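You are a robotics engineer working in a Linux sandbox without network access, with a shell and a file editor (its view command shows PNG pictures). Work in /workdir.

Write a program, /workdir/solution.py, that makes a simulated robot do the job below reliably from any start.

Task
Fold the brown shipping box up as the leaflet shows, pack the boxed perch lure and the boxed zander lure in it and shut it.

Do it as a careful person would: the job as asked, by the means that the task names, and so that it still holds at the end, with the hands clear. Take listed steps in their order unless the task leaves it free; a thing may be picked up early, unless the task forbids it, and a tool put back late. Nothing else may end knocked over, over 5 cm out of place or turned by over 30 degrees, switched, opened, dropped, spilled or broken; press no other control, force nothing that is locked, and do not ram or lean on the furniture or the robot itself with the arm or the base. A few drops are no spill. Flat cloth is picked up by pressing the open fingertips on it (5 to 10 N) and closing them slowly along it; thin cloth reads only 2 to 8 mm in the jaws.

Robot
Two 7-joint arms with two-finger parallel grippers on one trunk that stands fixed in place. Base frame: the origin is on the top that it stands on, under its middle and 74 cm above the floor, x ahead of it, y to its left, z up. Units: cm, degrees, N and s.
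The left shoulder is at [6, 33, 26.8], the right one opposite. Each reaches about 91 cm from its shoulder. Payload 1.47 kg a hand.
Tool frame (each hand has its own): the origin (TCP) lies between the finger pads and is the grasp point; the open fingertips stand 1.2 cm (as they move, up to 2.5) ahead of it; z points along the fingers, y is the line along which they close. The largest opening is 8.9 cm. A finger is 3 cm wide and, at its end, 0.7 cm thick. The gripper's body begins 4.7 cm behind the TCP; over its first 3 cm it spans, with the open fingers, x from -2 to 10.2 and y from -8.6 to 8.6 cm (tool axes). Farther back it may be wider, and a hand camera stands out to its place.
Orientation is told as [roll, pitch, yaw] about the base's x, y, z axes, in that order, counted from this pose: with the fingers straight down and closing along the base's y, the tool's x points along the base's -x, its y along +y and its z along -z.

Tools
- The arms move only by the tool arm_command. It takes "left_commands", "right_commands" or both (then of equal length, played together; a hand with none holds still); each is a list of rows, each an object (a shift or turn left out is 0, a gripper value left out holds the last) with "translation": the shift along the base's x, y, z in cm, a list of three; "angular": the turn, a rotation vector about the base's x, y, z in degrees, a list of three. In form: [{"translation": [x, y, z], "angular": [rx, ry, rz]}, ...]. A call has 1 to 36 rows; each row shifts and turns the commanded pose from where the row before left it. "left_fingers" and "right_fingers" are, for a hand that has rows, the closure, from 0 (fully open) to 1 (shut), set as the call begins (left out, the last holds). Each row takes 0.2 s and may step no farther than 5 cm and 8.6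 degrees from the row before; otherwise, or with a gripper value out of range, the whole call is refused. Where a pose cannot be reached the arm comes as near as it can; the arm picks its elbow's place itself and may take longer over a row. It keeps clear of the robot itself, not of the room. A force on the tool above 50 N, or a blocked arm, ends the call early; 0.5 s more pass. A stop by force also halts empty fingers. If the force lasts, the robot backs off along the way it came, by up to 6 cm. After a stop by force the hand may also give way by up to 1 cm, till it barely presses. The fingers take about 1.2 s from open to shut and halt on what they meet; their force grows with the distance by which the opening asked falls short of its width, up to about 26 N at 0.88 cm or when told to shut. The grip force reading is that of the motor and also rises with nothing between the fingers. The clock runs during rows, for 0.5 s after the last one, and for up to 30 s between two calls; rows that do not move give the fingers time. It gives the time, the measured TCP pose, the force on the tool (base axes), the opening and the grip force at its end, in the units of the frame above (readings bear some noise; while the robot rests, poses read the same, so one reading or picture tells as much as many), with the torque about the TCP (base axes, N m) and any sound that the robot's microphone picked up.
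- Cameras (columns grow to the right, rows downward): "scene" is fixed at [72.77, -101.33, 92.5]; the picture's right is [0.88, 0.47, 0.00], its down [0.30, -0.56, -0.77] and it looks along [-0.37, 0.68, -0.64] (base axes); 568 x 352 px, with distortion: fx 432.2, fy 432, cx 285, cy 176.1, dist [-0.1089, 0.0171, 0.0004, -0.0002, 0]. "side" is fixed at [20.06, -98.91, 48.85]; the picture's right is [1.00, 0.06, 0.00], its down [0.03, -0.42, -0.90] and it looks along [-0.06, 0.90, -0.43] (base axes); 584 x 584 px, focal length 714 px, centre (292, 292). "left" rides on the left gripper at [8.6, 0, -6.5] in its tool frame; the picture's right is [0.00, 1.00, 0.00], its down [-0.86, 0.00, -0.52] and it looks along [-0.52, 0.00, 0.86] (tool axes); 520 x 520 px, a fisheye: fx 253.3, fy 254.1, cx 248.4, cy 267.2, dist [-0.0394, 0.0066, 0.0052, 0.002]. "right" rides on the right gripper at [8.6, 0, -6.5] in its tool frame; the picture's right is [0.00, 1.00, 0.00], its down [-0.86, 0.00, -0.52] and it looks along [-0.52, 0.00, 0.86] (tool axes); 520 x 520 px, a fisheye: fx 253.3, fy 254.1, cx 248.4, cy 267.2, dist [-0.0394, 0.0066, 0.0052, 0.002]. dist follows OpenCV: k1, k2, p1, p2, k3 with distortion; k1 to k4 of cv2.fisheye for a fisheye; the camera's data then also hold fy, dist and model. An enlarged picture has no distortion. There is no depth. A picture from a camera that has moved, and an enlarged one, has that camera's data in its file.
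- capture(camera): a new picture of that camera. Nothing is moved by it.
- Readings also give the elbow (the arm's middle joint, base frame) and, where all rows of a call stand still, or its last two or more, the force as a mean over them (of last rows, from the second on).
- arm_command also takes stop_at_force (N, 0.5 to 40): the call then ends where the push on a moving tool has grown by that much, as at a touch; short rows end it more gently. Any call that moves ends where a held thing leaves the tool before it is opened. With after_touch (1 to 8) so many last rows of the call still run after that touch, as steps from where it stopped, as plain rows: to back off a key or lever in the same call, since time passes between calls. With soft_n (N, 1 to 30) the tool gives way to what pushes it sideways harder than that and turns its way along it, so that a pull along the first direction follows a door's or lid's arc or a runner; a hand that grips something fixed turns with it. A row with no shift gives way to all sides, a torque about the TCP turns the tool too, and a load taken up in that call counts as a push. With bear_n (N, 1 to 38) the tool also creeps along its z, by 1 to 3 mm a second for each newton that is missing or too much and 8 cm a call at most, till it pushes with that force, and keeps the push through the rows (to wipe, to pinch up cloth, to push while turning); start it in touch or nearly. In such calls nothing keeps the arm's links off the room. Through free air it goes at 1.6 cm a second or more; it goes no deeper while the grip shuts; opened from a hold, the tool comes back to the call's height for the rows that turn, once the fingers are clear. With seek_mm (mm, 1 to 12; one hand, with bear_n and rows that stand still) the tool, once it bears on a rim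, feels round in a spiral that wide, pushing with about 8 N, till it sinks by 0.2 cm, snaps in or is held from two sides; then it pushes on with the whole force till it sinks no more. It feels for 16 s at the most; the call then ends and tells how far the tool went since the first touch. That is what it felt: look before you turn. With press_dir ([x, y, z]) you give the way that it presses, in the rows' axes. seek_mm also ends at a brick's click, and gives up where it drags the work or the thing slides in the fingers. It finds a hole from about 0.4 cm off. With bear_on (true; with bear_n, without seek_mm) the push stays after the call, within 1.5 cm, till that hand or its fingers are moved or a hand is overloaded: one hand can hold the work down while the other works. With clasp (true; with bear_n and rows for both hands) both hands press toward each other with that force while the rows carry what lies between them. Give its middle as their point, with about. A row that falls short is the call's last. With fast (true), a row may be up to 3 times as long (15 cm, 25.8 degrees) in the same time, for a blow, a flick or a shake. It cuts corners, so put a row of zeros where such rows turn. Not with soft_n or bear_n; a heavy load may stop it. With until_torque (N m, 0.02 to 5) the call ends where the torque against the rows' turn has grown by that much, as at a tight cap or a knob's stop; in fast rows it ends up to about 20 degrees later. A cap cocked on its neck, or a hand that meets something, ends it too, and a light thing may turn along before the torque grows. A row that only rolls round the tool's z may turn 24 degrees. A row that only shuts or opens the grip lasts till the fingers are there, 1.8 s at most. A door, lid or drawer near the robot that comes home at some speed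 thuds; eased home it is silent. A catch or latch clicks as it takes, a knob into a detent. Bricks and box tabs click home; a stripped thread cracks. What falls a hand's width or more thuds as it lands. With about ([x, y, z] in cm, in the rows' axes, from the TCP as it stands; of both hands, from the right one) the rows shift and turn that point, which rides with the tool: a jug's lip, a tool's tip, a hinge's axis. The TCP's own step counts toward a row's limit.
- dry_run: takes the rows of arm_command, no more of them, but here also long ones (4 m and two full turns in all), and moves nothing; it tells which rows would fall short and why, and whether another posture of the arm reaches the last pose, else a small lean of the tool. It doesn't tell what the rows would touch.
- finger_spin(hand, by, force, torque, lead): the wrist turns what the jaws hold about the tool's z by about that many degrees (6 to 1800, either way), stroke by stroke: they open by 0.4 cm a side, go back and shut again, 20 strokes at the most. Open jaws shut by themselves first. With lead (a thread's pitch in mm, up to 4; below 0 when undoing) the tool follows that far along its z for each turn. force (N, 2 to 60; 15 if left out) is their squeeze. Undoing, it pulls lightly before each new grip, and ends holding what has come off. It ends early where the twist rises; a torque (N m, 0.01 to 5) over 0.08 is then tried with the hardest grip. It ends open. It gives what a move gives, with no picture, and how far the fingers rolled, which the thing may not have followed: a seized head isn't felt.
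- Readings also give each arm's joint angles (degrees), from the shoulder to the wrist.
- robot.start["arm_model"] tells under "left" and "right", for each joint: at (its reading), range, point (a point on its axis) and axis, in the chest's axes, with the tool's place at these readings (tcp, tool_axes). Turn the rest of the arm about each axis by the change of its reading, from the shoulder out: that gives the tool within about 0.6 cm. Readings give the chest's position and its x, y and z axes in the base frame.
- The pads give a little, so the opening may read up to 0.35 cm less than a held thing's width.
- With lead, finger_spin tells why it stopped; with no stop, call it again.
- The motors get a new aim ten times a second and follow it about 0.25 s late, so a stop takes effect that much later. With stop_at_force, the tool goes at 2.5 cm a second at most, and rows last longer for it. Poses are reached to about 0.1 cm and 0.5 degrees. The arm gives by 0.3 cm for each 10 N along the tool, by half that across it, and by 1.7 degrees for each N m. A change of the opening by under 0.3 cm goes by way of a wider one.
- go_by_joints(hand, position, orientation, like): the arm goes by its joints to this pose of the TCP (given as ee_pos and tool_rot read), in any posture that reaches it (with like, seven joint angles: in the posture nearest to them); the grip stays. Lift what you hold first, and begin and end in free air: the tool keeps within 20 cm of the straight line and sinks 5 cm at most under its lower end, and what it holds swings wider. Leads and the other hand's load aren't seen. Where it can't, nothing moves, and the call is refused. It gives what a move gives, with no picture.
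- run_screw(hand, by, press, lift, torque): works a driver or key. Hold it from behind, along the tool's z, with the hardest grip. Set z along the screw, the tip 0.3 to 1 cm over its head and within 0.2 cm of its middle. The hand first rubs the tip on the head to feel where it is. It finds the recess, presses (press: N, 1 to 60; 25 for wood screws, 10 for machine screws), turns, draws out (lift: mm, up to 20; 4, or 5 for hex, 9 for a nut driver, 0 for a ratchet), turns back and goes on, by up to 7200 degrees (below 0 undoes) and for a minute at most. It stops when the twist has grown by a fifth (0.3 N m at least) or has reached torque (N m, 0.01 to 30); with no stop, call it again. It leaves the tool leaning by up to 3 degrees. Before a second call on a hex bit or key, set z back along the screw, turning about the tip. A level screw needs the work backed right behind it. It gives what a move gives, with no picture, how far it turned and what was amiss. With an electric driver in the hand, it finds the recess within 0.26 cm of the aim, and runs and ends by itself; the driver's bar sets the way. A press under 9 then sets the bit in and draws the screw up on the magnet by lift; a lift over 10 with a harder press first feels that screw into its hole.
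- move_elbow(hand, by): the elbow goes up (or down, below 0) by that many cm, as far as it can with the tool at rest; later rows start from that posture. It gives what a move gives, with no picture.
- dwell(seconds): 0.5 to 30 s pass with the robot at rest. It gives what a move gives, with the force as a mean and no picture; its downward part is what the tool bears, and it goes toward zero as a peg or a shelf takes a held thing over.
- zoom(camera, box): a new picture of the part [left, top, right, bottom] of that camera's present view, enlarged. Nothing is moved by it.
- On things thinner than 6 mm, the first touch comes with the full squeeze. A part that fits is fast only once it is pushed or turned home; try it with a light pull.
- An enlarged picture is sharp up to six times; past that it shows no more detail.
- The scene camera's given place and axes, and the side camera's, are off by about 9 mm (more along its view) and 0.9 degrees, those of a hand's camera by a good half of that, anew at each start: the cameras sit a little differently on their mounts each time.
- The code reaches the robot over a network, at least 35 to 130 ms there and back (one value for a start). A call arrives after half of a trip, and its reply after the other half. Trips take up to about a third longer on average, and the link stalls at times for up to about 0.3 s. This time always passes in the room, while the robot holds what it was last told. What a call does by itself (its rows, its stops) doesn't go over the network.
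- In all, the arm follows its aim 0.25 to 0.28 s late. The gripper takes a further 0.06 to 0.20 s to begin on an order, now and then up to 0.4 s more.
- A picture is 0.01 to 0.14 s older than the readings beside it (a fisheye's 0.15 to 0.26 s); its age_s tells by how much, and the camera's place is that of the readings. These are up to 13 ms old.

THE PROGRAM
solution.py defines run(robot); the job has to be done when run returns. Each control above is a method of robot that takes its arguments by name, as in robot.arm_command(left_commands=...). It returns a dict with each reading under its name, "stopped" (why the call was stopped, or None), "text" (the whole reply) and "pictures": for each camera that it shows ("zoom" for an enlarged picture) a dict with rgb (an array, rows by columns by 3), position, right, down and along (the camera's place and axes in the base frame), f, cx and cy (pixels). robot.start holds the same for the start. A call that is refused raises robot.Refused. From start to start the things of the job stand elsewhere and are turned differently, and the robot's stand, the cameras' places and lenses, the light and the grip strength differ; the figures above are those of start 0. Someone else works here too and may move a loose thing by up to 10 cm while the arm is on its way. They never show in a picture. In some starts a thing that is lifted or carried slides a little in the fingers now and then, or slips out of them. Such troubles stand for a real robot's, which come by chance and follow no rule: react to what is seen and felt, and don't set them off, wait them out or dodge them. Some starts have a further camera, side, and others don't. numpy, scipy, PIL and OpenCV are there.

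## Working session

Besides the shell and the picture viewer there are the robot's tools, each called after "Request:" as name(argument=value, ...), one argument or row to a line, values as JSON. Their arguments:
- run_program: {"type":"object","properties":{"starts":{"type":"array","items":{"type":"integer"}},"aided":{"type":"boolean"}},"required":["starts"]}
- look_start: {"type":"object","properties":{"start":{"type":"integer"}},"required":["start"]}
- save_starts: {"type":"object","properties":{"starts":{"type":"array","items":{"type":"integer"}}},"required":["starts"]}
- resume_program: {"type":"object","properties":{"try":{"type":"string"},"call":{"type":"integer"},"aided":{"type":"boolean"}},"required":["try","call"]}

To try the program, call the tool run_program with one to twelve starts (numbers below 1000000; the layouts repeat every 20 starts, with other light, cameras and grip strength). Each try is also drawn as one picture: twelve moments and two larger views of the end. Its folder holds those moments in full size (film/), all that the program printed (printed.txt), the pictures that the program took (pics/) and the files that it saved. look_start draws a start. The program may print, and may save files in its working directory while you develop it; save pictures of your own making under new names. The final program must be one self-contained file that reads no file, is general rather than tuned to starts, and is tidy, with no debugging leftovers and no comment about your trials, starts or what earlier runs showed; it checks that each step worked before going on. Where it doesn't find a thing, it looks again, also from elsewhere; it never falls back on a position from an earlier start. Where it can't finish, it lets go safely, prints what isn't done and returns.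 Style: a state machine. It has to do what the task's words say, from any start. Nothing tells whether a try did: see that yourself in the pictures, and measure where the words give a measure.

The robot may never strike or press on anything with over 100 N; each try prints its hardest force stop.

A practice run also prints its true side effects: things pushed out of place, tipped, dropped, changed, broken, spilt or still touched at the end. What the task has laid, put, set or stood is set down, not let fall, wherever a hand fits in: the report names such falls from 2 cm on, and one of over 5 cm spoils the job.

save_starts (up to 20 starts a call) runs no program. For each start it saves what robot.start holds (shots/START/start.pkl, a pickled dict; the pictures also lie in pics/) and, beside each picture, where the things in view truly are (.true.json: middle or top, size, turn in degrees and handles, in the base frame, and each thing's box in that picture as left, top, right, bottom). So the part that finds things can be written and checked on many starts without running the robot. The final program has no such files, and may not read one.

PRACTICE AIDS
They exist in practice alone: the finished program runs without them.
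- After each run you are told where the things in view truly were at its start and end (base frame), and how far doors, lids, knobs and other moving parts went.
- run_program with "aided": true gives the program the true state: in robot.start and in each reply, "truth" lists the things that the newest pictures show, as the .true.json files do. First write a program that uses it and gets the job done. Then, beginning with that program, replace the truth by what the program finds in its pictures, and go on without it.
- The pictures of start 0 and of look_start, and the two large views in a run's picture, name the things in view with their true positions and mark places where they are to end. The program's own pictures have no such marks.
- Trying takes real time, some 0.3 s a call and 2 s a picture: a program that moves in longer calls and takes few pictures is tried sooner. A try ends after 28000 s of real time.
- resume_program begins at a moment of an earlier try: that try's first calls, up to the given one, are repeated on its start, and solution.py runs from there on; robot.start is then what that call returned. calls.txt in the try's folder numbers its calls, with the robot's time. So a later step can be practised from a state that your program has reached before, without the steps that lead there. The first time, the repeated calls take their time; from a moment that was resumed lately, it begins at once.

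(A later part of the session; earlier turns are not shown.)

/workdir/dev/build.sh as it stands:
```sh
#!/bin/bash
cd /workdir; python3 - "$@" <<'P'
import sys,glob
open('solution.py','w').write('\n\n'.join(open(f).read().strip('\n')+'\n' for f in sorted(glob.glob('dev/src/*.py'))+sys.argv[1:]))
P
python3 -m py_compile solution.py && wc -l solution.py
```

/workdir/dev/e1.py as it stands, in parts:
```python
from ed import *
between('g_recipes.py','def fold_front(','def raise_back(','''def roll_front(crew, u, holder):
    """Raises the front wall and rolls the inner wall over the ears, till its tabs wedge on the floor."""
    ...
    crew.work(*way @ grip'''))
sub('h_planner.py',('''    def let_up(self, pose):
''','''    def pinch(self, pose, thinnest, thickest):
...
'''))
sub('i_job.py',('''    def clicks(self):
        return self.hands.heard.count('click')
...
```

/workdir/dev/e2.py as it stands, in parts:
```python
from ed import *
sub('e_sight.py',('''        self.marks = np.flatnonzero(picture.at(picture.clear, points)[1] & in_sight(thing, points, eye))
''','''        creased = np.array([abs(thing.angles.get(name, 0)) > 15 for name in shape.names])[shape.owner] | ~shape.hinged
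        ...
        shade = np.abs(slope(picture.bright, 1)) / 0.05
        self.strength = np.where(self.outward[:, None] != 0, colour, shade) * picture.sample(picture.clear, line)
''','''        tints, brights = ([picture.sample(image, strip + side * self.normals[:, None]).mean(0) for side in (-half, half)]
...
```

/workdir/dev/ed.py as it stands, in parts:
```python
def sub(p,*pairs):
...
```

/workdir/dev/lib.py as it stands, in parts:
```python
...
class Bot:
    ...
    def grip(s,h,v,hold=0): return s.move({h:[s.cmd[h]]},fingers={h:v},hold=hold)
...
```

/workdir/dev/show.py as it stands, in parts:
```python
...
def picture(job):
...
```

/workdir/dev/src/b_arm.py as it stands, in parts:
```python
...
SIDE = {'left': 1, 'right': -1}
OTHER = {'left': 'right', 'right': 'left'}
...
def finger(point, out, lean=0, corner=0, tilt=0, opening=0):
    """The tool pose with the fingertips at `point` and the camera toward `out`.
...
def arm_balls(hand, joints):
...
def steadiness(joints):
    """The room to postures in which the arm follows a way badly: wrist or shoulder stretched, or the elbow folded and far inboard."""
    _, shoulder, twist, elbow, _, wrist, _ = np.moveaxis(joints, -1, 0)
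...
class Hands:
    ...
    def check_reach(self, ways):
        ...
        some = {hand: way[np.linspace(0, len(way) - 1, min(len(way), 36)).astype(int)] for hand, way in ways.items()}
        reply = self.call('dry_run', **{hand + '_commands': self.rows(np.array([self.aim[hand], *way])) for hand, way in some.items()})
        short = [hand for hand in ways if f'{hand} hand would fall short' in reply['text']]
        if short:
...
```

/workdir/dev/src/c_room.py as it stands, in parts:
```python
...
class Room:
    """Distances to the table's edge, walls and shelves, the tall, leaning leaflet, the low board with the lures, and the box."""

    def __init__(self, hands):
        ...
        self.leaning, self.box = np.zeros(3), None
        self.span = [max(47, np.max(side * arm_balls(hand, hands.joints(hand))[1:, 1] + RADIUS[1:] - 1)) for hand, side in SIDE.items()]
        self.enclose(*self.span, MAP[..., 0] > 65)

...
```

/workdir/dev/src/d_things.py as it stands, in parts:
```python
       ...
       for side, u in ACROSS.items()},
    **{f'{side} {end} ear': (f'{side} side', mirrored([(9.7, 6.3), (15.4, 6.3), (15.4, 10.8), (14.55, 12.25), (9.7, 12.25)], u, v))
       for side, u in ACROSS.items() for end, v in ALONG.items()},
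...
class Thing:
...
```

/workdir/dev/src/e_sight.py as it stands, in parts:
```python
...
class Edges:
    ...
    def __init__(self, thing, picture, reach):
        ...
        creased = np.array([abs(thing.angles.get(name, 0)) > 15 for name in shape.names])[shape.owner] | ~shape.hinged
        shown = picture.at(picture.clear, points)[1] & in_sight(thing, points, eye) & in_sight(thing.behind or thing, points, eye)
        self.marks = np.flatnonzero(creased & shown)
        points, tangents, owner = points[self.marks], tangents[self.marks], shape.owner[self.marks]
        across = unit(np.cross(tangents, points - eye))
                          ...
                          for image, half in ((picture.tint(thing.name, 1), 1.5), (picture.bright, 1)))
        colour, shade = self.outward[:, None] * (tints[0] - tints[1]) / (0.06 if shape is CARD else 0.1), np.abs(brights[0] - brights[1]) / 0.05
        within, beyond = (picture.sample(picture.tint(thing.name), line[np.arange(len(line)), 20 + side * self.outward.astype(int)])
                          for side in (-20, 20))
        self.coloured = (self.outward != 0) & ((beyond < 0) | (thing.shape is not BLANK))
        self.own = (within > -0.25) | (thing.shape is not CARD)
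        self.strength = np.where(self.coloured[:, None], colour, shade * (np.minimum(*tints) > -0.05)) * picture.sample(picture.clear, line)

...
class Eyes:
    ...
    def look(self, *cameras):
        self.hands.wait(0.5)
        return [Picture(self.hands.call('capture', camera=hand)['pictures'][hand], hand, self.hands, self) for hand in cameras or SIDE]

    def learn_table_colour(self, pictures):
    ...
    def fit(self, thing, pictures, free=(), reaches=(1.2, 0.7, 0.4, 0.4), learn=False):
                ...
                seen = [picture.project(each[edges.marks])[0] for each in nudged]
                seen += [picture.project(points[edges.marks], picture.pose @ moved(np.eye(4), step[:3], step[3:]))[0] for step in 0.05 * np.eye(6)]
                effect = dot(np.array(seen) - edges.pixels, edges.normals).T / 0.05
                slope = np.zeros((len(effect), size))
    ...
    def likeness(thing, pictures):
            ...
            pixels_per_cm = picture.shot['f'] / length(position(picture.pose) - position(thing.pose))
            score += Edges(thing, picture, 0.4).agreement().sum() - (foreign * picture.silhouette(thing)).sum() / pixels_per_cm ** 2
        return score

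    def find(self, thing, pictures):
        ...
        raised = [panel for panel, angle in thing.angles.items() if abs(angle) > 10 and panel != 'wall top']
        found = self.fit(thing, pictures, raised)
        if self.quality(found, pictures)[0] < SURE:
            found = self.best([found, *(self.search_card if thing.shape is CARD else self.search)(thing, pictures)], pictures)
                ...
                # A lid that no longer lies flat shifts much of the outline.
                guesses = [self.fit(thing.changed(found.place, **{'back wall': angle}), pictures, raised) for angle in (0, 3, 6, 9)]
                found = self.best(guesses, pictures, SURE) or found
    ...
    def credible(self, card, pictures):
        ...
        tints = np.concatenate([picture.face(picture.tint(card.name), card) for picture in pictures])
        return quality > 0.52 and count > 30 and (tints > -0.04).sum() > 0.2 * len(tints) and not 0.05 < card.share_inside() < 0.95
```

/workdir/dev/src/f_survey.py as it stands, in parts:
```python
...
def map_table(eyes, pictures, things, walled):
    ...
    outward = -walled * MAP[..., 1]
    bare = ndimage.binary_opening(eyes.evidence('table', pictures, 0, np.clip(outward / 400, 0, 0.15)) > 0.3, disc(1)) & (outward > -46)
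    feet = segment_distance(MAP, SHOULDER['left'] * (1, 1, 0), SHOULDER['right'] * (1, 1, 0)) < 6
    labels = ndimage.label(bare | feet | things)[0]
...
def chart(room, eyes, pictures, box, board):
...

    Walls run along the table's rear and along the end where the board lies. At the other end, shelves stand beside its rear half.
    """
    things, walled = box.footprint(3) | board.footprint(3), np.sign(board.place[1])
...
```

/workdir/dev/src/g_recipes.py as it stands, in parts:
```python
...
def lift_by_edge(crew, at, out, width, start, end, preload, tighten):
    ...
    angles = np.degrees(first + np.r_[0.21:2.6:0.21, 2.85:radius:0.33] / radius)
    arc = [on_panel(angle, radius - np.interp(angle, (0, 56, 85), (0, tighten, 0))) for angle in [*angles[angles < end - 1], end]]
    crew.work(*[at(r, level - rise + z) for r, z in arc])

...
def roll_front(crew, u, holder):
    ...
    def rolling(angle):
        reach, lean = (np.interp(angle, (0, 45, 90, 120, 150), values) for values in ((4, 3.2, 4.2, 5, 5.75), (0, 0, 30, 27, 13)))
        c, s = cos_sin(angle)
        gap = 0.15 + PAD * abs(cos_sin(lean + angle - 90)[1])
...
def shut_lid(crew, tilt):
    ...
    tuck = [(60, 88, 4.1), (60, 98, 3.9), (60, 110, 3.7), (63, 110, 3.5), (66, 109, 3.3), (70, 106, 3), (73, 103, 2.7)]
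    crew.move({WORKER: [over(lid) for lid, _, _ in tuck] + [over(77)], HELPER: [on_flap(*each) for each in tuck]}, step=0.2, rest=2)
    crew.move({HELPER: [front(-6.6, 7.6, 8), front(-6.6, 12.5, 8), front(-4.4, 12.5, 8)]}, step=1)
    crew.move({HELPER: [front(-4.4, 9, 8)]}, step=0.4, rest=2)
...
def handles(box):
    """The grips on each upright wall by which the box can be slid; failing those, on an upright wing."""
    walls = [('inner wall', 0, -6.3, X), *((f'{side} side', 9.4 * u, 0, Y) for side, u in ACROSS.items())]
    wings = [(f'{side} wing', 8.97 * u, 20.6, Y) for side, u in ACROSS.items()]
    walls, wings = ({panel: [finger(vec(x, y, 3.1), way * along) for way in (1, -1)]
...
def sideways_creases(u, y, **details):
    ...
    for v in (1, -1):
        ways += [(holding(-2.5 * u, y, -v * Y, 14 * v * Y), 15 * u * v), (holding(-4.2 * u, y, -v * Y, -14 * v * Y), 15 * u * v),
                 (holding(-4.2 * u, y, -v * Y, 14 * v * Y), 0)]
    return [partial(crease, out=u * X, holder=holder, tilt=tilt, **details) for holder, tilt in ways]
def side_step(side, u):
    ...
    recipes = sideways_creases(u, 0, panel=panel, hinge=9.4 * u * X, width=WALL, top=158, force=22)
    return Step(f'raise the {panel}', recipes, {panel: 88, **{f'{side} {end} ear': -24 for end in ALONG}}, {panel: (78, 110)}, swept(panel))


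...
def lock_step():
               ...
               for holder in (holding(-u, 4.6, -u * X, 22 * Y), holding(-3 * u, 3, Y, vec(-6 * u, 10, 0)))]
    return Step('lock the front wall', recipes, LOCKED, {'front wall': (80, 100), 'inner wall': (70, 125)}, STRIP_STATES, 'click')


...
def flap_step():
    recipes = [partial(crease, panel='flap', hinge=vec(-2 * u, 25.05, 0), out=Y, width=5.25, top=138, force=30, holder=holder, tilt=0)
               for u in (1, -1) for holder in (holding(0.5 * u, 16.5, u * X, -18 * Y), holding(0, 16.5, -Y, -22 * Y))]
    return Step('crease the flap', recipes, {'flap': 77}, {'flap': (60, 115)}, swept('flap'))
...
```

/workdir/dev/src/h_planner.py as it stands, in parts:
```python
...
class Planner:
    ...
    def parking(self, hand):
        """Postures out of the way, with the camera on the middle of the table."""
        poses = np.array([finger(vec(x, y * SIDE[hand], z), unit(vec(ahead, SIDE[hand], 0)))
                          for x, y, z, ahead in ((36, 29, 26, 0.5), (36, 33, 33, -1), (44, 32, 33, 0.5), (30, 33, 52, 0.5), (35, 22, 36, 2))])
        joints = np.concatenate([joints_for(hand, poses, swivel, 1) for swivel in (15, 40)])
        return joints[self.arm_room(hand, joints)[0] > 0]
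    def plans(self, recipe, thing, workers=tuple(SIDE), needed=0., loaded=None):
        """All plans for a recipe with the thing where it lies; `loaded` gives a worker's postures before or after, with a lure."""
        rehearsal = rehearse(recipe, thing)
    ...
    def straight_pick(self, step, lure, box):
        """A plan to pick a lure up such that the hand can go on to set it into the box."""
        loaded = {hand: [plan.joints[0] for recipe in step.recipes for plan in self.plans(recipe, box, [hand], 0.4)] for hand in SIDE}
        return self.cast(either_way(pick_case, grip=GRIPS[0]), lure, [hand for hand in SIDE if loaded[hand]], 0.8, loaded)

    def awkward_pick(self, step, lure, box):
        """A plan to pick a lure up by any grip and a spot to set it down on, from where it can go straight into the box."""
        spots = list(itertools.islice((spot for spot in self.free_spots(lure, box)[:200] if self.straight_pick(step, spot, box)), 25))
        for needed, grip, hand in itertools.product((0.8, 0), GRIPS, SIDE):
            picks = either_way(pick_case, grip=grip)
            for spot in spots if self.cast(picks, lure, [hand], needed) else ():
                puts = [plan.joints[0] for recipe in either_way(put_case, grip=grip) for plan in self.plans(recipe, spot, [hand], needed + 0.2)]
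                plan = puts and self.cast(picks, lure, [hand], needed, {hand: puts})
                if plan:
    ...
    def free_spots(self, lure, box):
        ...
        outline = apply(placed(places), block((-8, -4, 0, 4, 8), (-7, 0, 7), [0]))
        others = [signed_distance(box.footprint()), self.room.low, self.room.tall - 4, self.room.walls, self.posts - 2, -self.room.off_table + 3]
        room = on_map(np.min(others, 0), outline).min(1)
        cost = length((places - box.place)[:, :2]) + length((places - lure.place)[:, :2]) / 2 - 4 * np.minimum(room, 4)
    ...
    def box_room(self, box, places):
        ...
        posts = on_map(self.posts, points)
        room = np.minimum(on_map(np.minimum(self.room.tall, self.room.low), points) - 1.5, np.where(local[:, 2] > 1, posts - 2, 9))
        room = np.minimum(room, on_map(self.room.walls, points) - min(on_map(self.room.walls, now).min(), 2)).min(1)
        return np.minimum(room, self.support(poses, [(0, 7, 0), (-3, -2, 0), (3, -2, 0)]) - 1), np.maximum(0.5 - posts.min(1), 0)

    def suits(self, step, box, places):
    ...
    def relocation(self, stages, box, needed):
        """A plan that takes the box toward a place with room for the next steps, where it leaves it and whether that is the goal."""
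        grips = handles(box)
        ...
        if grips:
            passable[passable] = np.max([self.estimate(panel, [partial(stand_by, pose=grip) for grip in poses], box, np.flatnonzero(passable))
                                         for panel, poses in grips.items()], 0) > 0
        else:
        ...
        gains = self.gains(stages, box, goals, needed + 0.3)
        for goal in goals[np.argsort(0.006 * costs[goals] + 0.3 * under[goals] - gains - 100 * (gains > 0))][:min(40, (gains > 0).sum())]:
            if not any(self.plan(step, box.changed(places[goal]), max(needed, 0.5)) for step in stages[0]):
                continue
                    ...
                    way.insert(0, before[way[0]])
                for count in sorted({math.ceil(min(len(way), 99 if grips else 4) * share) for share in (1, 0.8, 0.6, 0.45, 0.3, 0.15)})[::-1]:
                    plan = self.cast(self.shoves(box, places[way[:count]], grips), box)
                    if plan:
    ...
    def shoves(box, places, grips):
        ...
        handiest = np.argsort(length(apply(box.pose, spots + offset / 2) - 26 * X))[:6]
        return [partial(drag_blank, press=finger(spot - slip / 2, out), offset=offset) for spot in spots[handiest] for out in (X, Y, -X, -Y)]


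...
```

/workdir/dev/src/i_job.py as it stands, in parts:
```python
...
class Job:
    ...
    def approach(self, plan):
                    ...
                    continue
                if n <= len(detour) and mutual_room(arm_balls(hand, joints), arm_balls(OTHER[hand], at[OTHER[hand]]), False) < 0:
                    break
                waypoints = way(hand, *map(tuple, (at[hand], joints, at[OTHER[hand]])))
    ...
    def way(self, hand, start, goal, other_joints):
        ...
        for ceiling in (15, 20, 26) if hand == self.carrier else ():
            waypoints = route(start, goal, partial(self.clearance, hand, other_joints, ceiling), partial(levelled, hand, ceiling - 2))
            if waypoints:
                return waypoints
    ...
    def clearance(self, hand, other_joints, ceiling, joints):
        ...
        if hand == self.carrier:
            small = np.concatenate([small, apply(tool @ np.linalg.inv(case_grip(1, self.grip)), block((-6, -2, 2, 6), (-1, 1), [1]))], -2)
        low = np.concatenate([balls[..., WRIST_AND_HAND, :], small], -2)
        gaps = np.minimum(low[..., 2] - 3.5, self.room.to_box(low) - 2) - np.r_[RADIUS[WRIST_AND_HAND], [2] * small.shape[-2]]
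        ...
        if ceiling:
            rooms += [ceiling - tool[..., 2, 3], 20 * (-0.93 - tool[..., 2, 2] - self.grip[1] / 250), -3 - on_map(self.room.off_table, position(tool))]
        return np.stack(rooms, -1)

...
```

```bash
cd /workdir/dev; cp ../solution.py /tmp/before.py; cat > /tmp/e.py <<'E'
from ed import *
sub('b_arm.py',
('"""The room to postures in which the arm follows a way badly: wrist or shoulder stretched, or the elbow folded and far inboard."""',
 '"""The room to postures that follow a way badly: wrist or shoulder stretched, or the elbow folded and far inboard."""'),
("""        reply = self.call('dry_run', **{hand + '_commands': self.rows(np.array([self.aim[hand], *way])) for hand, way in some.items()})
""", """        commands = {hand + '_commands': self.rows(np.array([self.aim[hand], *way])) for hand, way in some.items()}
        reply = self.call('dry_run', **commands)
"""))
sub('c_room.py',
('"""Distances to the table\'s edge, walls and shelves, the tall, leaning leaflet, the low board with the lures, and the box."""',
 '"""Distances to the table\'s edge, walls and shelves, the tall, leaning leaflet, the low board and the box."""'),
("RADIUS[1:] - 1)) for hand, side in SIDE.items()]", "RADIUS[1:] - 1))\n                     for hand, side in SIDE.items()]"))
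sub('d_things.py',
("(f'{side} side', mirrored([(9.7, 6.3),", "(f'{side} side',\n                             mirrored([(9.7, 6.3),"))
sub('e_sight.py',
("""        shown = picture.at(picture.clear, points)[1] & in_sight(thing, points, eye) & in_sight(thing.behind or thing, points, eye)
""", """        shown = picture.at(picture.clear, points)[1]
        shown &= in_sight(thing, points, eye) & in_sight(thing.behind or thing, points, eye)
"""),
("""        colour, shade = self.outward[:, None] * (tints[0] - tints[1]) / (0.06 if shape is CARD else 0.1), np.abs(brights[0] - brights[1]) / 0.05
        within, beyond = (picture.sample(picture.tint(thing.name), line[np.arange(len(line)), 20 + side * self.outward.astype(int)])
                          for side in (-20, 20))
""", """        colour = self.outward[:, None] * (tints[0] - tints[1]) / (0.06 if shape is CARD else 0.1)
        shade = np.abs(brights[0] - brights[1]) / 0.05 * (np.minimum(*tints) > -0.05)
        ends = (line[np.arange(len(line)), 20 + side * self.outward.astype(int)] for side in (-20, 20))
        within, beyond = (picture.sample(picture.tint(thing.name), end) for end in ends)
"""),
("colour, shade * (np.minimum(*tints) > -0.05)) *", "colour, shade) *"),
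("hand, self.hands, self) for hand in cameras or SIDE]", "hand, self.hands, self)\n                for hand in cameras or SIDE]"),
("step[:3], step[3:]))[0] for step in 0.05 * np.eye(6)]", "step[:3], step[3:]))[0]\n                         for step in 0.05 * np.eye(6)]"),
("""            score += Edges(thing, picture, 0.4).agreement().sum() - (foreign * picture.silhouette(thing)).sum() / pixels_per_cm ** 2
""", """            score += Edges(thing, picture, 0.4).agreement().sum()
            score -= (foreign * picture.silhouette(thing)).sum() / pixels_per_cm ** 2
"""),
("pictures, raised) for angle in (0, 3, 6, 9)]", "pictures, raised)\n                           for angle in (0, 3, 6, 9)]"),
("""        return quality > 0.52 and count > 30 and (tints > -0.04).sum() > 0.2 * len(tints) and not 0.05 < card.share_inside() < 0.95""",
"""        coloured = (tints > -0.04).sum() > 0.2 * len(tints)
        return quality > 0.52 and count > 30 and coloured and not 0.05 < card.share_inside() < 0.95"""))
sub('f_survey.py',
("""    bare = ndimage.binary_opening(eyes.evidence('table', pictures, 0, np.clip(outward / 400, 0, 0.15)) > 0.3, disc(1)) & (outward > -46)
""", """    evidence = eyes.evidence('table', pictures, 0, np.clip(outward / 400, 0, 0.15))
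    bare = ndimage.binary_opening(evidence > 0.3, disc(1)) & (outward > -46)
"""),
("where the board lies. At the other end,", "where the board lies.\n    At the other end,"))
sub('g_recipes.py',
("(0, tighten, 0))) for angle in [*angles", "(0, tighten, 0)))\n           for angle in [*angles"),
("""        reach, lean = (np.interp(angle, (0, 45, 90, 120, 150), values) for values in ((4, 3.2, 4.2, 5, 5.75), (0, 0, 30, 27, 13)))
""", """        reach = np.interp(angle, (0, 45, 90, 120, 150), (4, 3.2, 4.2, 5, 5.75))
        lean = np.interp(angle, (0, 45, 90, 120, 150), (0, 0, 30, 27, 13))
"""),
("for each in tuck]}, step=0.2, rest=2)", "for each in tuck]},\n              step=0.2, rest=2)"),
("15 * u * v), (holding(-4.2 * u, y, -v * Y, -14 * v * Y), 15 * u * v),", "15 * u * v),\n                 (holding(-4.2 * u, y, -v * Y, -14 * v * Y), 15 * u * v),"),
("""    return Step(f'raise the {panel}', recipes, {panel: 88, **{f'{side} {end} ear': -24 for end in ALONG}}, {panel: (78, 110)}, swept(panel))
""", """    leaves = {panel: 88, **{f'{side} {end} ear': -24 for end in ALONG}}
    return Step(f'raise the {panel}', recipes, leaves, {panel: (78, 110)}, swept(panel))
"""),
("""    return Step('lock the front wall', recipes, LOCKED, {'front wall': (80, 100), 'inner wall': (70, 125)}, STRIP_STATES, 'click')
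""", """    limits = {'front wall': (80, 100), 'inner wall': (70, 125)}
    return Step('lock the front wall', recipes, LOCKED, limits, STRIP_STATES, 'click')
"""),
("top=138, force=30, holder=holder, tilt=0)", "top=138, force=30,\n                       holder=holder, tilt=0)"))
sub('h_planner.py',
("""        poses = np.array([finger(vec(x, y * SIDE[hand], z), unit(vec(ahead, SIDE[hand], 0)))
                          for x, y, z, ahead in ((36, 29, 26, 0.5), (36, 33, 33, -1), (44, 32, 33, 0.5), (30, 33, 52, 0.5), (35, 22, 36, 2))])
""", """        spots = ((36, 29, 26, 0.5), (36, 33, 33, -1), (44, 32, 33, 0.5), (30, 33, 52, 0.5), (35, 22, 36, 2))
        poses = np.array([finger(vec(x, y * SIDE[hand], z), unit(vec(ahead, SIDE[hand], 0))) for x, y, z, ahead in spots])
"""),
('"""All plans for a recipe with the thing where it lies; `loaded` gives a worker\'s postures before or after, with a lure."""',
 '"""All plans for a recipe with the thing where it lies; `loaded` gives a lure carrier\'s postures before or after."""'),
("self.plans(recipe, box, [hand], 0.4)] for hand in SIDE}", "self.plans(recipe, box, [hand], 0.4)]\n                  for hand in SIDE}"),
("""        spots = list(itertools.islice((spot for spot in self.free_spots(lure, box)[:200] if self.straight_pick(step, spot, box)), 25))
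""", """        handy = (spot for spot in self.free_spots(lure, box)[:200] if self.straight_pick(step, spot, box))
        spots = list(itertools.islice(handy, 25))
"""),
("either_way(put_case, grip=grip) for plan in", "either_way(put_case, grip=grip)\n                        for plan in"),
("self.room.walls, self.posts - 2, -self.room.off_table + 3]", "self.room.walls, self.posts - 2,\n                  3 - self.room.off_table]"),
("""        room = np.minimum(on_map(np.minimum(self.room.tall, self.room.low), points) - 1.5, np.where(local[:, 2] > 1, posts - 2, 9))
        room = np.minimum(room, on_map(self.room.walls, points) - min(on_map(self.room.walls, now).min(), 2)).min(1)
        return np.minimum(room, self.support(poses, [(0, 7, 0), (-3, -2, 0), (3, -2, 0)]) - 1), np.maximum(0.5 - posts.min(1), 0)
""", """        room = np.min([on_map(np.minimum(self.room.tall, self.room.low), points) - 1.5,
                       np.where(local[:, 2] > 1, posts - 2, 9),
                       on_map(self.room.walls, points) - min(on_map(self.room.walls, now).min(), 2)], (0, 2))
        support = self.support(poses, [(0, 7, 0), (-3, -2, 0), (3, -2, 0)]) - 1
        return np.minimum(room, support), np.maximum(0.5 - posts.min(1), 0)
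"""),
('"""A plan that takes the box toward a place with room for the next steps, where it leaves it and whether that is the goal."""',
 '"""A plan that takes the box toward a place fit for the next steps, where it ends and whether that is the goal."""'),
("for grip in poses], box, np.flatnonzero(passable))", "for grip in poses], box,\n                                                       np.flatnonzero(passable))"),
("""        for goal in goals[np.argsort(0.006 * costs[goals] + 0.3 * under[goals] - gains - 100 * (gains > 0))][:min(40, (gains > 0).sum())]:
""", """        order = np.argsort(0.006 * costs[goals] + 0.3 * under[goals] - gains - 100 * (gains > 0))
        for goal in goals[order][:min(40, (gains > 0).sum())]:
"""),
("""                for count in sorted({math.ceil(min(len(way), 99 if grips else 4) * share) for share in (1, 0.8, 0.6, 0.45, 0.3, 0.15)})[::-1]:
""", """                longest = len(way) if grips else min(len(way), 4)
                for count in sorted({math.ceil(longest * share) for share in (1, 0.8, 0.6, 0.45, 0.3, 0.15)}, reverse=True):
"""),
("offset=offset) for spot in spots[handiest]", "offset=offset)\n                for spot in spots[handiest]"))
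sub('i_job.py',
("""                if n <= len(detour) and mutual_room(arm_balls(hand, joints), arm_balls(OTHER[hand], at[OTHER[hand]]), False) < 0:
""", """                other_balls = arm_balls(OTHER[hand], at[OTHER[hand]])
                if n <= len(detour) and mutual_room(arm_balls(hand, joints), other_balls, False) < 0:
"""),
("other_joints, ceiling), partial(levelled", "other_joints, ceiling),\n                              partial(levelled"),
("""            small = np.concatenate([small, apply(tool @ np.linalg.inv(case_grip(1, self.grip)), block((-6, -2, 2, 6), (-1, 1), [1]))], -2)
""", """            case = apply(tool @ np.linalg.inv(case_grip(1, self.grip)), block((-6, -2, 2, 6), (-1, 1), [1]))
            small = np.concatenate([small, case], -2)
"""),
("self.grip[1] / 250), -3 - on_map", "self.grip[1] / 250),\n                      -3 - on_map"))
E
PYTHONPATH=. python3 /tmp/e.py; ./build.sh; awk 'length>128' ../solution.py; (timeout 400 python3 dry.py 13 > /tmp/d1.txt 2>&1 & timeout 400 python3 dry.py 105 > /tmp/d2.txt 2>&1; wait); cat /tmp/d1.txt /tmp/d2.txt | cut -c1-900
```

```text
2204 solution.py
13 cpu 79s robot 1153s calls 431 pics 126 DRAG:l(18,-6,14) rs:l! SLIDE:l!(30,15,94) ls:r! lbei:r SLIDE:l(27,9,164) lfei:l! SLIDE:l!(24,9,-16) rbei:l! rfei:r! SLIDE:r(30,3,154) fwo:l fw:l SLIDE:r(15,18,-126) lw:l SLIDE:l!(15,15,-106) rw:r SLIDE:r(24,3,-46) f:l SLIDE:r(30,-3,174) bw:r pick:r! pl:r! z18/1.3s pick:r! zl:r! z19/1.1s SLIDE:r(27,-9,-176) l:r <<The box is folded, packed and shut.>> 
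     {'own': (-0.5, '-', True)}
105 stand (np.float64(-1.0), np.float64(10.0), 40) box [ 13.  -23.9 249. ] board [ 11.6 -55.4 254.2]
105 cpu 89s robot 1186s calls 442 pics 138 DRAG:l(9,-12,-111) DRAG:l(9,0,-111) DRAG:l(9,12,-111) rw:r SLIDE:l(18,-3,-51) rs:r SLIDE:l!(24,15,99) SLIDE:l!(30,21,109) SLIDE:r(24,12,79) ls:r lfei:r rfei:l! SLIDE:l(36,21,109) lbei:r SLIDE:l(21,6,49) SLIDE:r(27,6,-1) rbei:l! SLIDE:l!(30,3,159) fwo:l fw:l SLIDE:l(42,18,129) lw:r f:r SLIDE:l(30,-3,179) bw:r pick:r! pl:r! z24/2.5s pick:r! zl:r! z24/2.5s l:r <<The box is folded, packed and shut.>> 
     {}
```

```bash
cd /workdir/dev; cp -r src ../tmp/bak/src070; cat > xadj.py <<'E'
def ADJUST(job):
    p = job.planner; plan, relocation, report = p.plan, p.relocation, job.report; job.stages = job.stages[:2]
    p.plan = lambda step, box, needed=0.: None if 'side' in step.name and not handles(box) else plan(step, box, needed)
    p.relocation = lambda stages, box, needed: None if 'side' in stages[0][0].name and not handles(box) else relocation(stages, box, needed)
    def my_report(step):
        report(step)
        if job.is_done(step):
            job.report = report; p.failed += [(f'raise the {s} side', job.box.place, 8) for s in ACROSS] * 2
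    job.report = my_report
LIMIT = 12
E
cd ..; dev/build.sh dev/hook.py dev/xadj.py
```

```text
2320 solution.py
```

Request:
run_program(
  starts=[85,86,91,97],
  aided=true,
)

```text
start 85: the program ran to its end; ended at 28 s after 14 calls; force stops 0; side effects: none; picture: runs/070_start85/film.png
truly, at the start (base frame, cm): brown shipping box middle [9.3, -15.2, 0.2], turned -4.0 degrees; boxed perch lure middle [10.5, -51.1, 1.9], turned -87.0 degrees; brown shipping box inside top [9.3, -15.0, 0.3], turned -4.0 degrees; boxed zander lure middle [19.1, -50.7, 1.9], turned -87.0 degrees; shipping box leaflet middle [52.6, -19.8, 13.3], turned -91.0 degrees; order board middle [18.3, -50.7, 0.6], turned -87.0 degrees; boxed roach lure middle [27.7, -50.2, 1.9], turned -87.0 degrees; brown shipping box right back ear middle [22.3, -6.8, 0.2], turned to 0.0 degrees (shut 90.0, open 0.0); brown shipping box right side middle [21.8, -16.0, 0.2], turned to -0.0 degrees (shut 90.0, open 0.0); brown shipping box right lid wing middle [21.7, 3.3, 0.2], turned to 0.0 degrees (shut 90.0, open 0.0); brown shipping box inner wall middle [8.2, -31.6, 0.2], turned to 0.0 degrees (shut 90.0, open 0.0); brown shipping box right front ear middle [21.1, -25.3, 0.2], turned to -0.0 degrees (shut 90.0, open 0.0); brown shipping box wall top middle [8.5, -28.3, 0.2], turned to 0.0 degrees (shut 90.0, open 0.0)
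truly, at the end (base frame, cm): brown shipping box middle [9.3, -15.2, 0.2], turned -4.0 degrees; boxed perch lure middle [10.5, -51.1, 1.9], turned -87.0 degrees; brown shipping box inside top [9.3, -15.0, 0.3], turned -4.0 degrees; boxed zander lure middle [19.1, -50.7, 1.9], turned -87.0 degrees; shipping box leaflet middle [52.6, -19.8, 13.3], turned -91.0 degrees; brown shipping box right side middle [21.8, -16.0, 0.2], turned to -0.0 degrees (shut 90.0, open 0.0); brown shipping box right back ear middle [22.3, -6.8, 0.2], turned to 0.0 degrees (shut 90.0, open 0.0); brown shipping box right front ear middle [21.1, -25.3, 0.2], turned to -0.0 degrees (shut 90.0, open 0.0); brown shipping box right lid wing middle [21.7, 3.3, 0.2], turned to 0.0 degrees (shut 90.0, open 0.0); brown shipping box lid flap middle [11.1, 12.4, 0.2], turned to -0.0 degrees (shut 90.0, open 0.0); brown shipping box back wall middle [10.0, -5.5, 0.2], turned to -0.0 degrees (shut 90.0, open 0.0); brown shipping box lid middle [10.6, 3.7, 0.2], turned to -0.0 degrees (shut 90.0, open 0.0); brown shipping box front wall middle [8.7, -24.9, 0.2], turned to -0.0 degrees (shut 90.0, open 0.0); brown shipping box wall top middle [8.5, -28.3, 0.2], turned to 0.0 degrees (shut 90.0, open 0.0); brown shipping box inner wall middle [8.2, -31.6, 0.2], turned to 0.0 degrees (shut 90.0, open 0.0)
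truly, parts that move: brown shipping box right back ear turns from 90 (shut) to 0 (open) degrees: 0 at the start, 0 to 0 on the way, 0 at the end; brown shipping box right side turns from 90 (shut) to 0 (open) degrees: -0 at the start, -0 to -0 on the way, -0 at the end; brown shipping box right lid wing turns from 90 (shut) to 0 (open) degrees: 0 at the start, 0 to 0 on the way, 0 at the end; brown shipping box inner wall turns from 90 (shut) to 0 (open) degrees: 0 at the start, 0 to 0 on the way, 0 at the end; brown shipping box right front ear turns from 90 (shut) to 0 (open) degrees: -0 at the start, -0 to -0 on the way, -0 at the end; brown shipping box wall top turns from 90 (shut) to 0 (open) degrees: 0 at the start, 0 to 0 on the way, 0 at the end; brown shipping box lid turns from 90 (shut) to 0 (open) degrees: -0 at the start, -0 to -0 on the way, -0 at the end; brown shipping box lid flap turns from 90 (shut) to 0 (open) degrees: -0 at the start, -0 to -0 on the way, -0 at the end
11 Cannot go on: there is no place for the box where the arms can do the next step.
11 Not done: raise the right side; raise the left side; fold the right front ear in; fold the right back ear in; fold the left front

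start 86: the program ran to its end; ended at 544 s after 269 calls; force stops 0; side effects: none; picture: runs/070_start86/film.png
truly, at the start (base frame, cm): brown shipping box middle [21.8, -6.3, 0.2], turned 74.0 degrees; boxed perch lure middle [36.9, 29.0, 1.9], turned 91.0 degrees; brown shipping box inside top [21.7, -6.2, 0.3], turned 74.0 degrees; boxed zander lure middle [28.3, 28.9, 1.9], turned 91.0 degrees; brown shipping box right front ear middle [34.2, 3.1, 0.2], turned to -0.0 degrees (shut 90.0, open 0.0); brown shipping box inner wall middle [37.6, -10.9, 0.2], turned to -0.0 degrees (shut 90.0, open 0.0); brown shipping box wall top middle [34.4, -10.0, 0.2], turned to -0.0 degrees (shut 90.0, open 0.0); order board middle [29.1, 28.9, 0.6], turned 91.0 degrees; brown shipping box front wall middle [31.2, -9.0, 0.2], turned to -0.0 degrees (shut 90.0, open 0.0); brown shipping box right side middle [25.4, 5.7, 0.2], turned to -0.0 degrees (shut 90.0, open 0.0); boxed roach lure middle [19.7, 28.7, 1.9], turned 91.0 degrees; brown shipping box right back ear middle [16.5, 8.3, 0.2], turned to 0.0 degrees (shut 90.0, open 0.0); brown shipping box left front ear middle [27.2, -20.8, 0.2], turned to -0.0 degrees (shut 90.0, open 0.0); brown shipping box back wall middle [12.5, -3.5, 0.2], turned to -0.0 degrees (shut 90.0, open 0.0); brown shipping box left side middle [18.3, -18.2, 0.2], turned to -0.0 degrees (shut 90.0, open 0.0)
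truly, at the end (base frame, cm): brown shipping box middle [33.4, -3.2, 0.2], turned -84.0 degrees; boxed perch lure middle [36.9, 29.0, 1.9], turned 91.0 degrees; brown shipping box inside top [33.5, -3.1, 0.3], turned -84.0 degrees; boxed zander lure middle [28.3, 28.9, 1.9], turned 91.0 degrees; brown shipping box right side middle [34.3, -12.7, 3.2], turned to 86.7 degrees (shut 90.0, open 0.0); brown shipping box left side middle [32.4, 6.4, 3.2], turned to 87.1 degrees (shut 90.0, open 0.0); brown shipping box right front ear middle [27.6, -10.4, 3.4], turned to 87.2 degrees (shut 90.0, open 0.0); brown shipping box right back ear middle [40.5, -9.1, 3.4], turned to 86.4 degrees (shut 90.0, open 0.0); brown shipping box left front ear middle [26.3, 2.8, 3.3], turned to 87.1 degrees (shut 90.0, open 0.0); brown shipping box left back ear middle [39.1, 4.1, 3.3], turned to 87.0 degrees (shut 90.0, open 0.0); brown shipping box front wall middle [23.7, -4.1, 0.2], turned to 0.2 degrees (shut 90.0, open 0.0); brown shipping box back wall middle [43.0, -2.2, 0.2], turned to 0.0 degrees (shut 90.0, open 0.0); brown shipping box wall top middle [20.3, -4.5, 0.2], turned to -0.0 degrees (shut 90.0, open 0.0); brown shipping box right lid wing middle [53.4, -10.1, 2.3], turned to 90.0 degrees (shut 90.0, open 0.0); order board middle [29.1, 28.9, 0.6], turned 91.0 degrees; brown shipping box inner wall middle [17.0, -4.8, 0.2], turned to -0.0 degrees (shut 90.0, open 0.0)
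truly, parts that move: brown shipping box right front ear turns from 90 (shut) to 0 (open) degrees: -0 at the start, -37.9 to 151.1 on the way, 87.2 at the end; brown shipping box inner wall turns from 90 (shut) to 0 (open) degrees: -0 at the start, -0 to -0 on the way, -0 at the end; brown shipping box wall top turns from 90 (shut) to 0 (open) degrees: -0 at the start, -0 to -0 on the way, -0 at the end; brown shipping box front wall turns from 90 (shut) to 0 (open) degrees: -0 at the start, -0.3 to 0.2 on the way, 0.2 at the end; brown shipping box right side turns from 90 (shut) to 0 (open) degrees: -0 at the start, -0 to 149.5 on the way, 86.7 at the end; brown shipping box right back ear turns from 90 (shut) to 0 (open) degrees: 0 at the start, -37.9 to 150.1 on the way, 86.4 at the end; brown shipping box left front ear turns from 90 (shut) to 0 (open) degrees: -0 at the start, -42.2 to 152.2 on the way, 87.1 at the end; brown shipping box back wall turns from 90 (shut) to 0 (open) degrees: -0 at the start, -0.3 to 0.1 on the way, 0 at the end
266 The box is folded, packed and shut.

start 91: the program ran to its end; ended at 591 s after 274 calls; force stops 0; side effects: none; picture: runs/070_start91/film.png
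truly, at the start (base frame, cm): brown shipping box middle [27.8, 0.0, 0.2], turned 109.0 degrees; boxed perch lure middle [22.9, 25.6, 1.9], turned -13.0 degrees; brown shipping box inside top [27.7, -0.1, 0.3], turned 109.0 degrees; boxed zander lure middle [24.9, 33.9, 1.9], turned -13.0 degrees; boxed roach lure middle [26.9, 42.3, 1.9], turned -13.0 degrees; brown shipping box wall top middle [40.2, 4.3, 0.2], turned to -0.0 degrees (shut 90.0, open 0.0); brown shipping box front wall middle [37.0, 3.2, 0.2], turned to -0.0 degrees (shut 90.0, open 0.0); brown shipping box inner wall middle [43.4, 5.4, 0.2], turned to -0.0 degrees (shut 90.0, open 0.0); order board middle [24.7, 33.1, 0.6], turned -13.0 degrees; brown shipping box left front ear middle [40.7, -8.7, 0.2], turned to -0.0 degrees (shut 90.0, open 0.0); brown shipping box right front ear middle [32.5, 14.8, 0.2], turned to -0.0 degrees (shut 90.0, open 0.0); brown shipping box left side middle [31.9, -11.8, 0.2], turned to -0.0 degrees (shut 90.0, open 0.0); brown shipping box right side middle [23.7, 11.8, 0.2], turned to -0.0 degrees (shut 90.0, open 0.0); brown shipping box back wall middle [18.6, -3.2, 0.2], turned to -0.0 degrees (shut 90.0, open 0.0); brown shipping box left back ear middle [23.1, -14.8, 0.2], turned to 0.0 degrees (shut 90.0, open 0.0); brown shipping box right back ear middle [15.0, 8.7, 0.2], turned to 0.0 degrees (shut 90.0, open 0.0)
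truly, at the end (base frame, cm): brown shipping box middle [39.2, -9.1, 0.2], turned 86.0 degrees; boxed perch lure middle [22.9, 25.6, 1.9], turned -13.0 degrees; brown shipping box inside top [39.0, -9.1, 0.3], turned 86.0 degrees; boxed zander lure middle [24.9, 33.9, 1.9], turned -13.0 degrees; brown shipping box right side middle [39.8, 0.5, 3.2], turned to 86.1 degrees (shut 90.0, open 0.0); brown shipping box left side middle [38.6, -18.8, 3.2], turned to 85.5 degrees (shut 90.0, open 0.0); brown shipping box right back ear middle [33.1, -2.1, 3.4], turned to 86.4 degrees (shut 90.0, open 0.0); brown shipping box right front ear middle [46.1, -2.9, 3.4], turned to 87.0 degrees (shut 90.0, open 0.0); brown shipping box left back ear middle [32.3, -15.4, 3.4], turned to 87.4 degrees (shut 90.0, open 0.0); brown shipping box left front ear middle [45.2, -16.2, 3.4], turned to 88.4 degrees (shut 90.0, open 0.0); brown shipping box back wall middle [29.5, -8.5, 0.2], turned to 0.0 degrees (shut 90.0, open 0.0); brown shipping box front wall middle [48.9, -9.8, 0.2], turned to 0.1 degrees (shut 90.0, open 0.0); brown shipping box wall top middle [52.3, -10.0, 0.2], turned to 0.8 degrees (shut 90.0, open 0.0); brown shipping box right lid wing middle [20.6, 1.0, 2.4], turned to 90.2 degrees (shut 90.0, open 0.0); brown shipping box inner wall middle [55.6, -10.2, 0.2], turned to -0.0 degrees (shut 90.0, open 0.0); brown shipping box left lid wing middle [19.3, -19.1, 0.2], turned to 0.3 degrees (shut 90.0, open 0.0)
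truly, parts that move: brown shipping box wall top turns from 90 (shut) to 0 (open) degrees: -0 at the start, -0 to 0.9 on the way, 0.8 at the end; brown shipping box front wall turns from 90 (shut) to 0 (open) degrees: -0 at the start, -0.1 to 0.8 on the way, 0.1 at the end; brown shipping box inner wall turns from 90 (shut) to 0 (open) degrees: -0 at the start, -0 to -0 on the way, -0 at the end; brown shipping box left front ear turns from 90 (shut) to 0 (open) degrees: -0 at the start, -27.9 to 152.9 on the way, 88.4 at the end; brown shipping box right front ear turns from 90 (shut) to 0 (open) degrees: -0 at the start, -35 to 150.8 on the way, 87 at the end; brown shipping box left side turns from 90 (shut) to 0 (open) degrees: -0 at the start, -0 to 147 on the way, 85.5 at the end; brown shipping box right side turns from 90 (shut) to 0 (open) degrees: -0 at the start, -0 to 148.9 on the way, 86.1 at the end; brown shipping box back wall turns from 90 (shut) to 0 (open) degrees: -0 at the start, -1.4 to 0.2 on the way, 0 at the end
271 The box is folded, packed and shut.

start 97: the program ran to its end; ended at 636 s after 310 calls; force stops 1, the hardest at 50 N; side effects: none; picture: runs/070_start97/film.png
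truly, at the start (base frame, cm): brown shipping box middle [18.7, 4.0, 0.2], turned 140.0 degrees; boxed perch lure middle [36.3, 44.1, 1.9], turned 77.0 degrees; brown shipping box inside top [18.6, 3.8, 0.3], turned 140.0 degrees; boxed zander lure middle [27.9, 46.1, 1.9], turned 76.0 degrees; brown shipping box left front ear middle [34.2, 3.0, 0.2], turned to -0.0 degrees (shut 90.0, open 0.0); order board middle [28.7, 45.9, 0.6], turned 76.0 degrees; brown shipping box left side middle [28.3, -4.1, 0.2], turned to -0.0 degrees (shut 90.0, open 0.0); brown shipping box wall top middle [27.2, 14.0, 0.2], turned to 0.0 degrees (shut 90.0, open 0.0); brown shipping box inner wall middle [29.3, 16.6, 0.2], turned to 0.0 degrees (shut 90.0, open 0.0); brown shipping box front wall middle [25.0, 11.4, 0.2], turned to -0.0 degrees (shut 90.0, open 0.0); boxed roach lure middle [19.6, 48.1, 1.9], turned 76.0 degrees; brown shipping box left back ear middle [22.3, -11.1, 0.2], turned to 0.0 degrees (shut 90.0, open 0.0); brown shipping box right front ear middle [15.2, 19.1, 0.2], turned to -0.0 degrees (shut 90.0, open 0.0); brown shipping box back wall middle [12.5, -3.5, 0.2], turned to -0.0 degrees (shut 90.0, open 0.0); brown shipping box right side middle [9.2, 12.0, 0.2], turned to -0.0 degrees (shut 90.0, open 0.0)
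truly, at the end (base frame, cm): brown shipping box middle [33.3, 3.0, 0.2], turned -104.0 degrees; boxed perch lure middle [36.3, 44.1, 1.9], turned 77.0 degrees; brown shipping box inside top [33.4, 3.0, 0.4], turned -104.0 degrees; boxed zander lure middle [27.9, 46.1, 1.9], turned 76.0 degrees; brown shipping box left side middle [35.5, 12.3, 3.2], turned to 87.4 degrees (shut 90.0, open 0.0); brown shipping box right front ear middle [25.4, -1.8, 3.4], turned to 86.8 degrees (shut 90.0, open 0.0); brown shipping box left front ear middle [28.6, 11.0, 3.3], turned to 87.6 degrees (shut 90.0, open 0.0); brown shipping box left back ear middle [41.2, 7.9, 3.4], turned to 85.4 degrees (shut 90.0, open 0.0); brown shipping box front wall middle [23.8, 5.3, 0.2], turned to 0.4 degrees (shut 90.0, open 0.0); brown shipping box wall top middle [20.5, 6.1, 0.2], turned to 0.5 degrees (shut 90.0, open 0.0); brown shipping box inner wall middle [17.3, 6.9, 0.3], turned to -0.0 degrees (shut 90.0, open 0.0); brown shipping box right side middle [31.0, -6.2, 3.3], turned to 88.0 degrees (shut 90.0, open 0.0); brown shipping box right back ear middle [37.9, -4.9, 3.4], turned to 88.1 degrees (shut 90.0, open 0.0); brown shipping box back wall middle [42.7, 0.7, 0.2], turned to -1.1 degrees (shut 90.0, open 0.0); brown shipping box left lid wing middle [54.6, 9.3, 0.0], turned to 0.5 degrees (shut 90.0, open 0.0); brown shipping box lid middle [51.6, -1.5, 0.0], turned to -0.4 degrees (shut 90.0, open 0.0)
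truly, parts that move: brown shipping box left front ear turns from 90 (shut) to 0 (open) degrees: -0 at the start, -44.8 to 152.8 on the way, 87.6 at the end; brown shipping box left side turns from 90 (shut) to 0 (open) degrees: -0 at the start, -0 to 151.2 on the way, 87.4 at the end; brown shipping box wall top turns from 90 (shut) to 0 (open) degrees: 0 at the start, 0 to 0.5 on the way, 0.5 at the end; brown shipping box inner wall turns from 90 (shut) to 0 (open) degrees: 0 at the start, 0 to 0 on the way, -0 at the end; brown shipping box front wall turns from 90 (shut) to 0 (open) degrees: -0 at the start, -0.2 to 0.4 on the way, 0.4 at the end; brown shipping box left back ear turns from 90 (shut) to 0 (open) degrees: 0 at the start, -44.7 to 148.1 on the way, 85.4 at the end; brown shipping box right front ear turns from 90 (shut) to 0 (open) degrees: -0 at the start, -48.4 to 150.7 on the way, 86.8 at the end; brown shipping box back wall turns from 90 (shut) to 0 (open) degrees: -0 at the start, -1.2 to 0.1 on the way, -1.1 at the end
2 Setback: the left arm cannot go there.
126 Setback: stopped in row 16 (right hand): the force on the tool passed its limit at 50 N (the readings are from after the stop); th
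132 Not done yet: raise the right side.
307 The box is folded, packed and shut.
```

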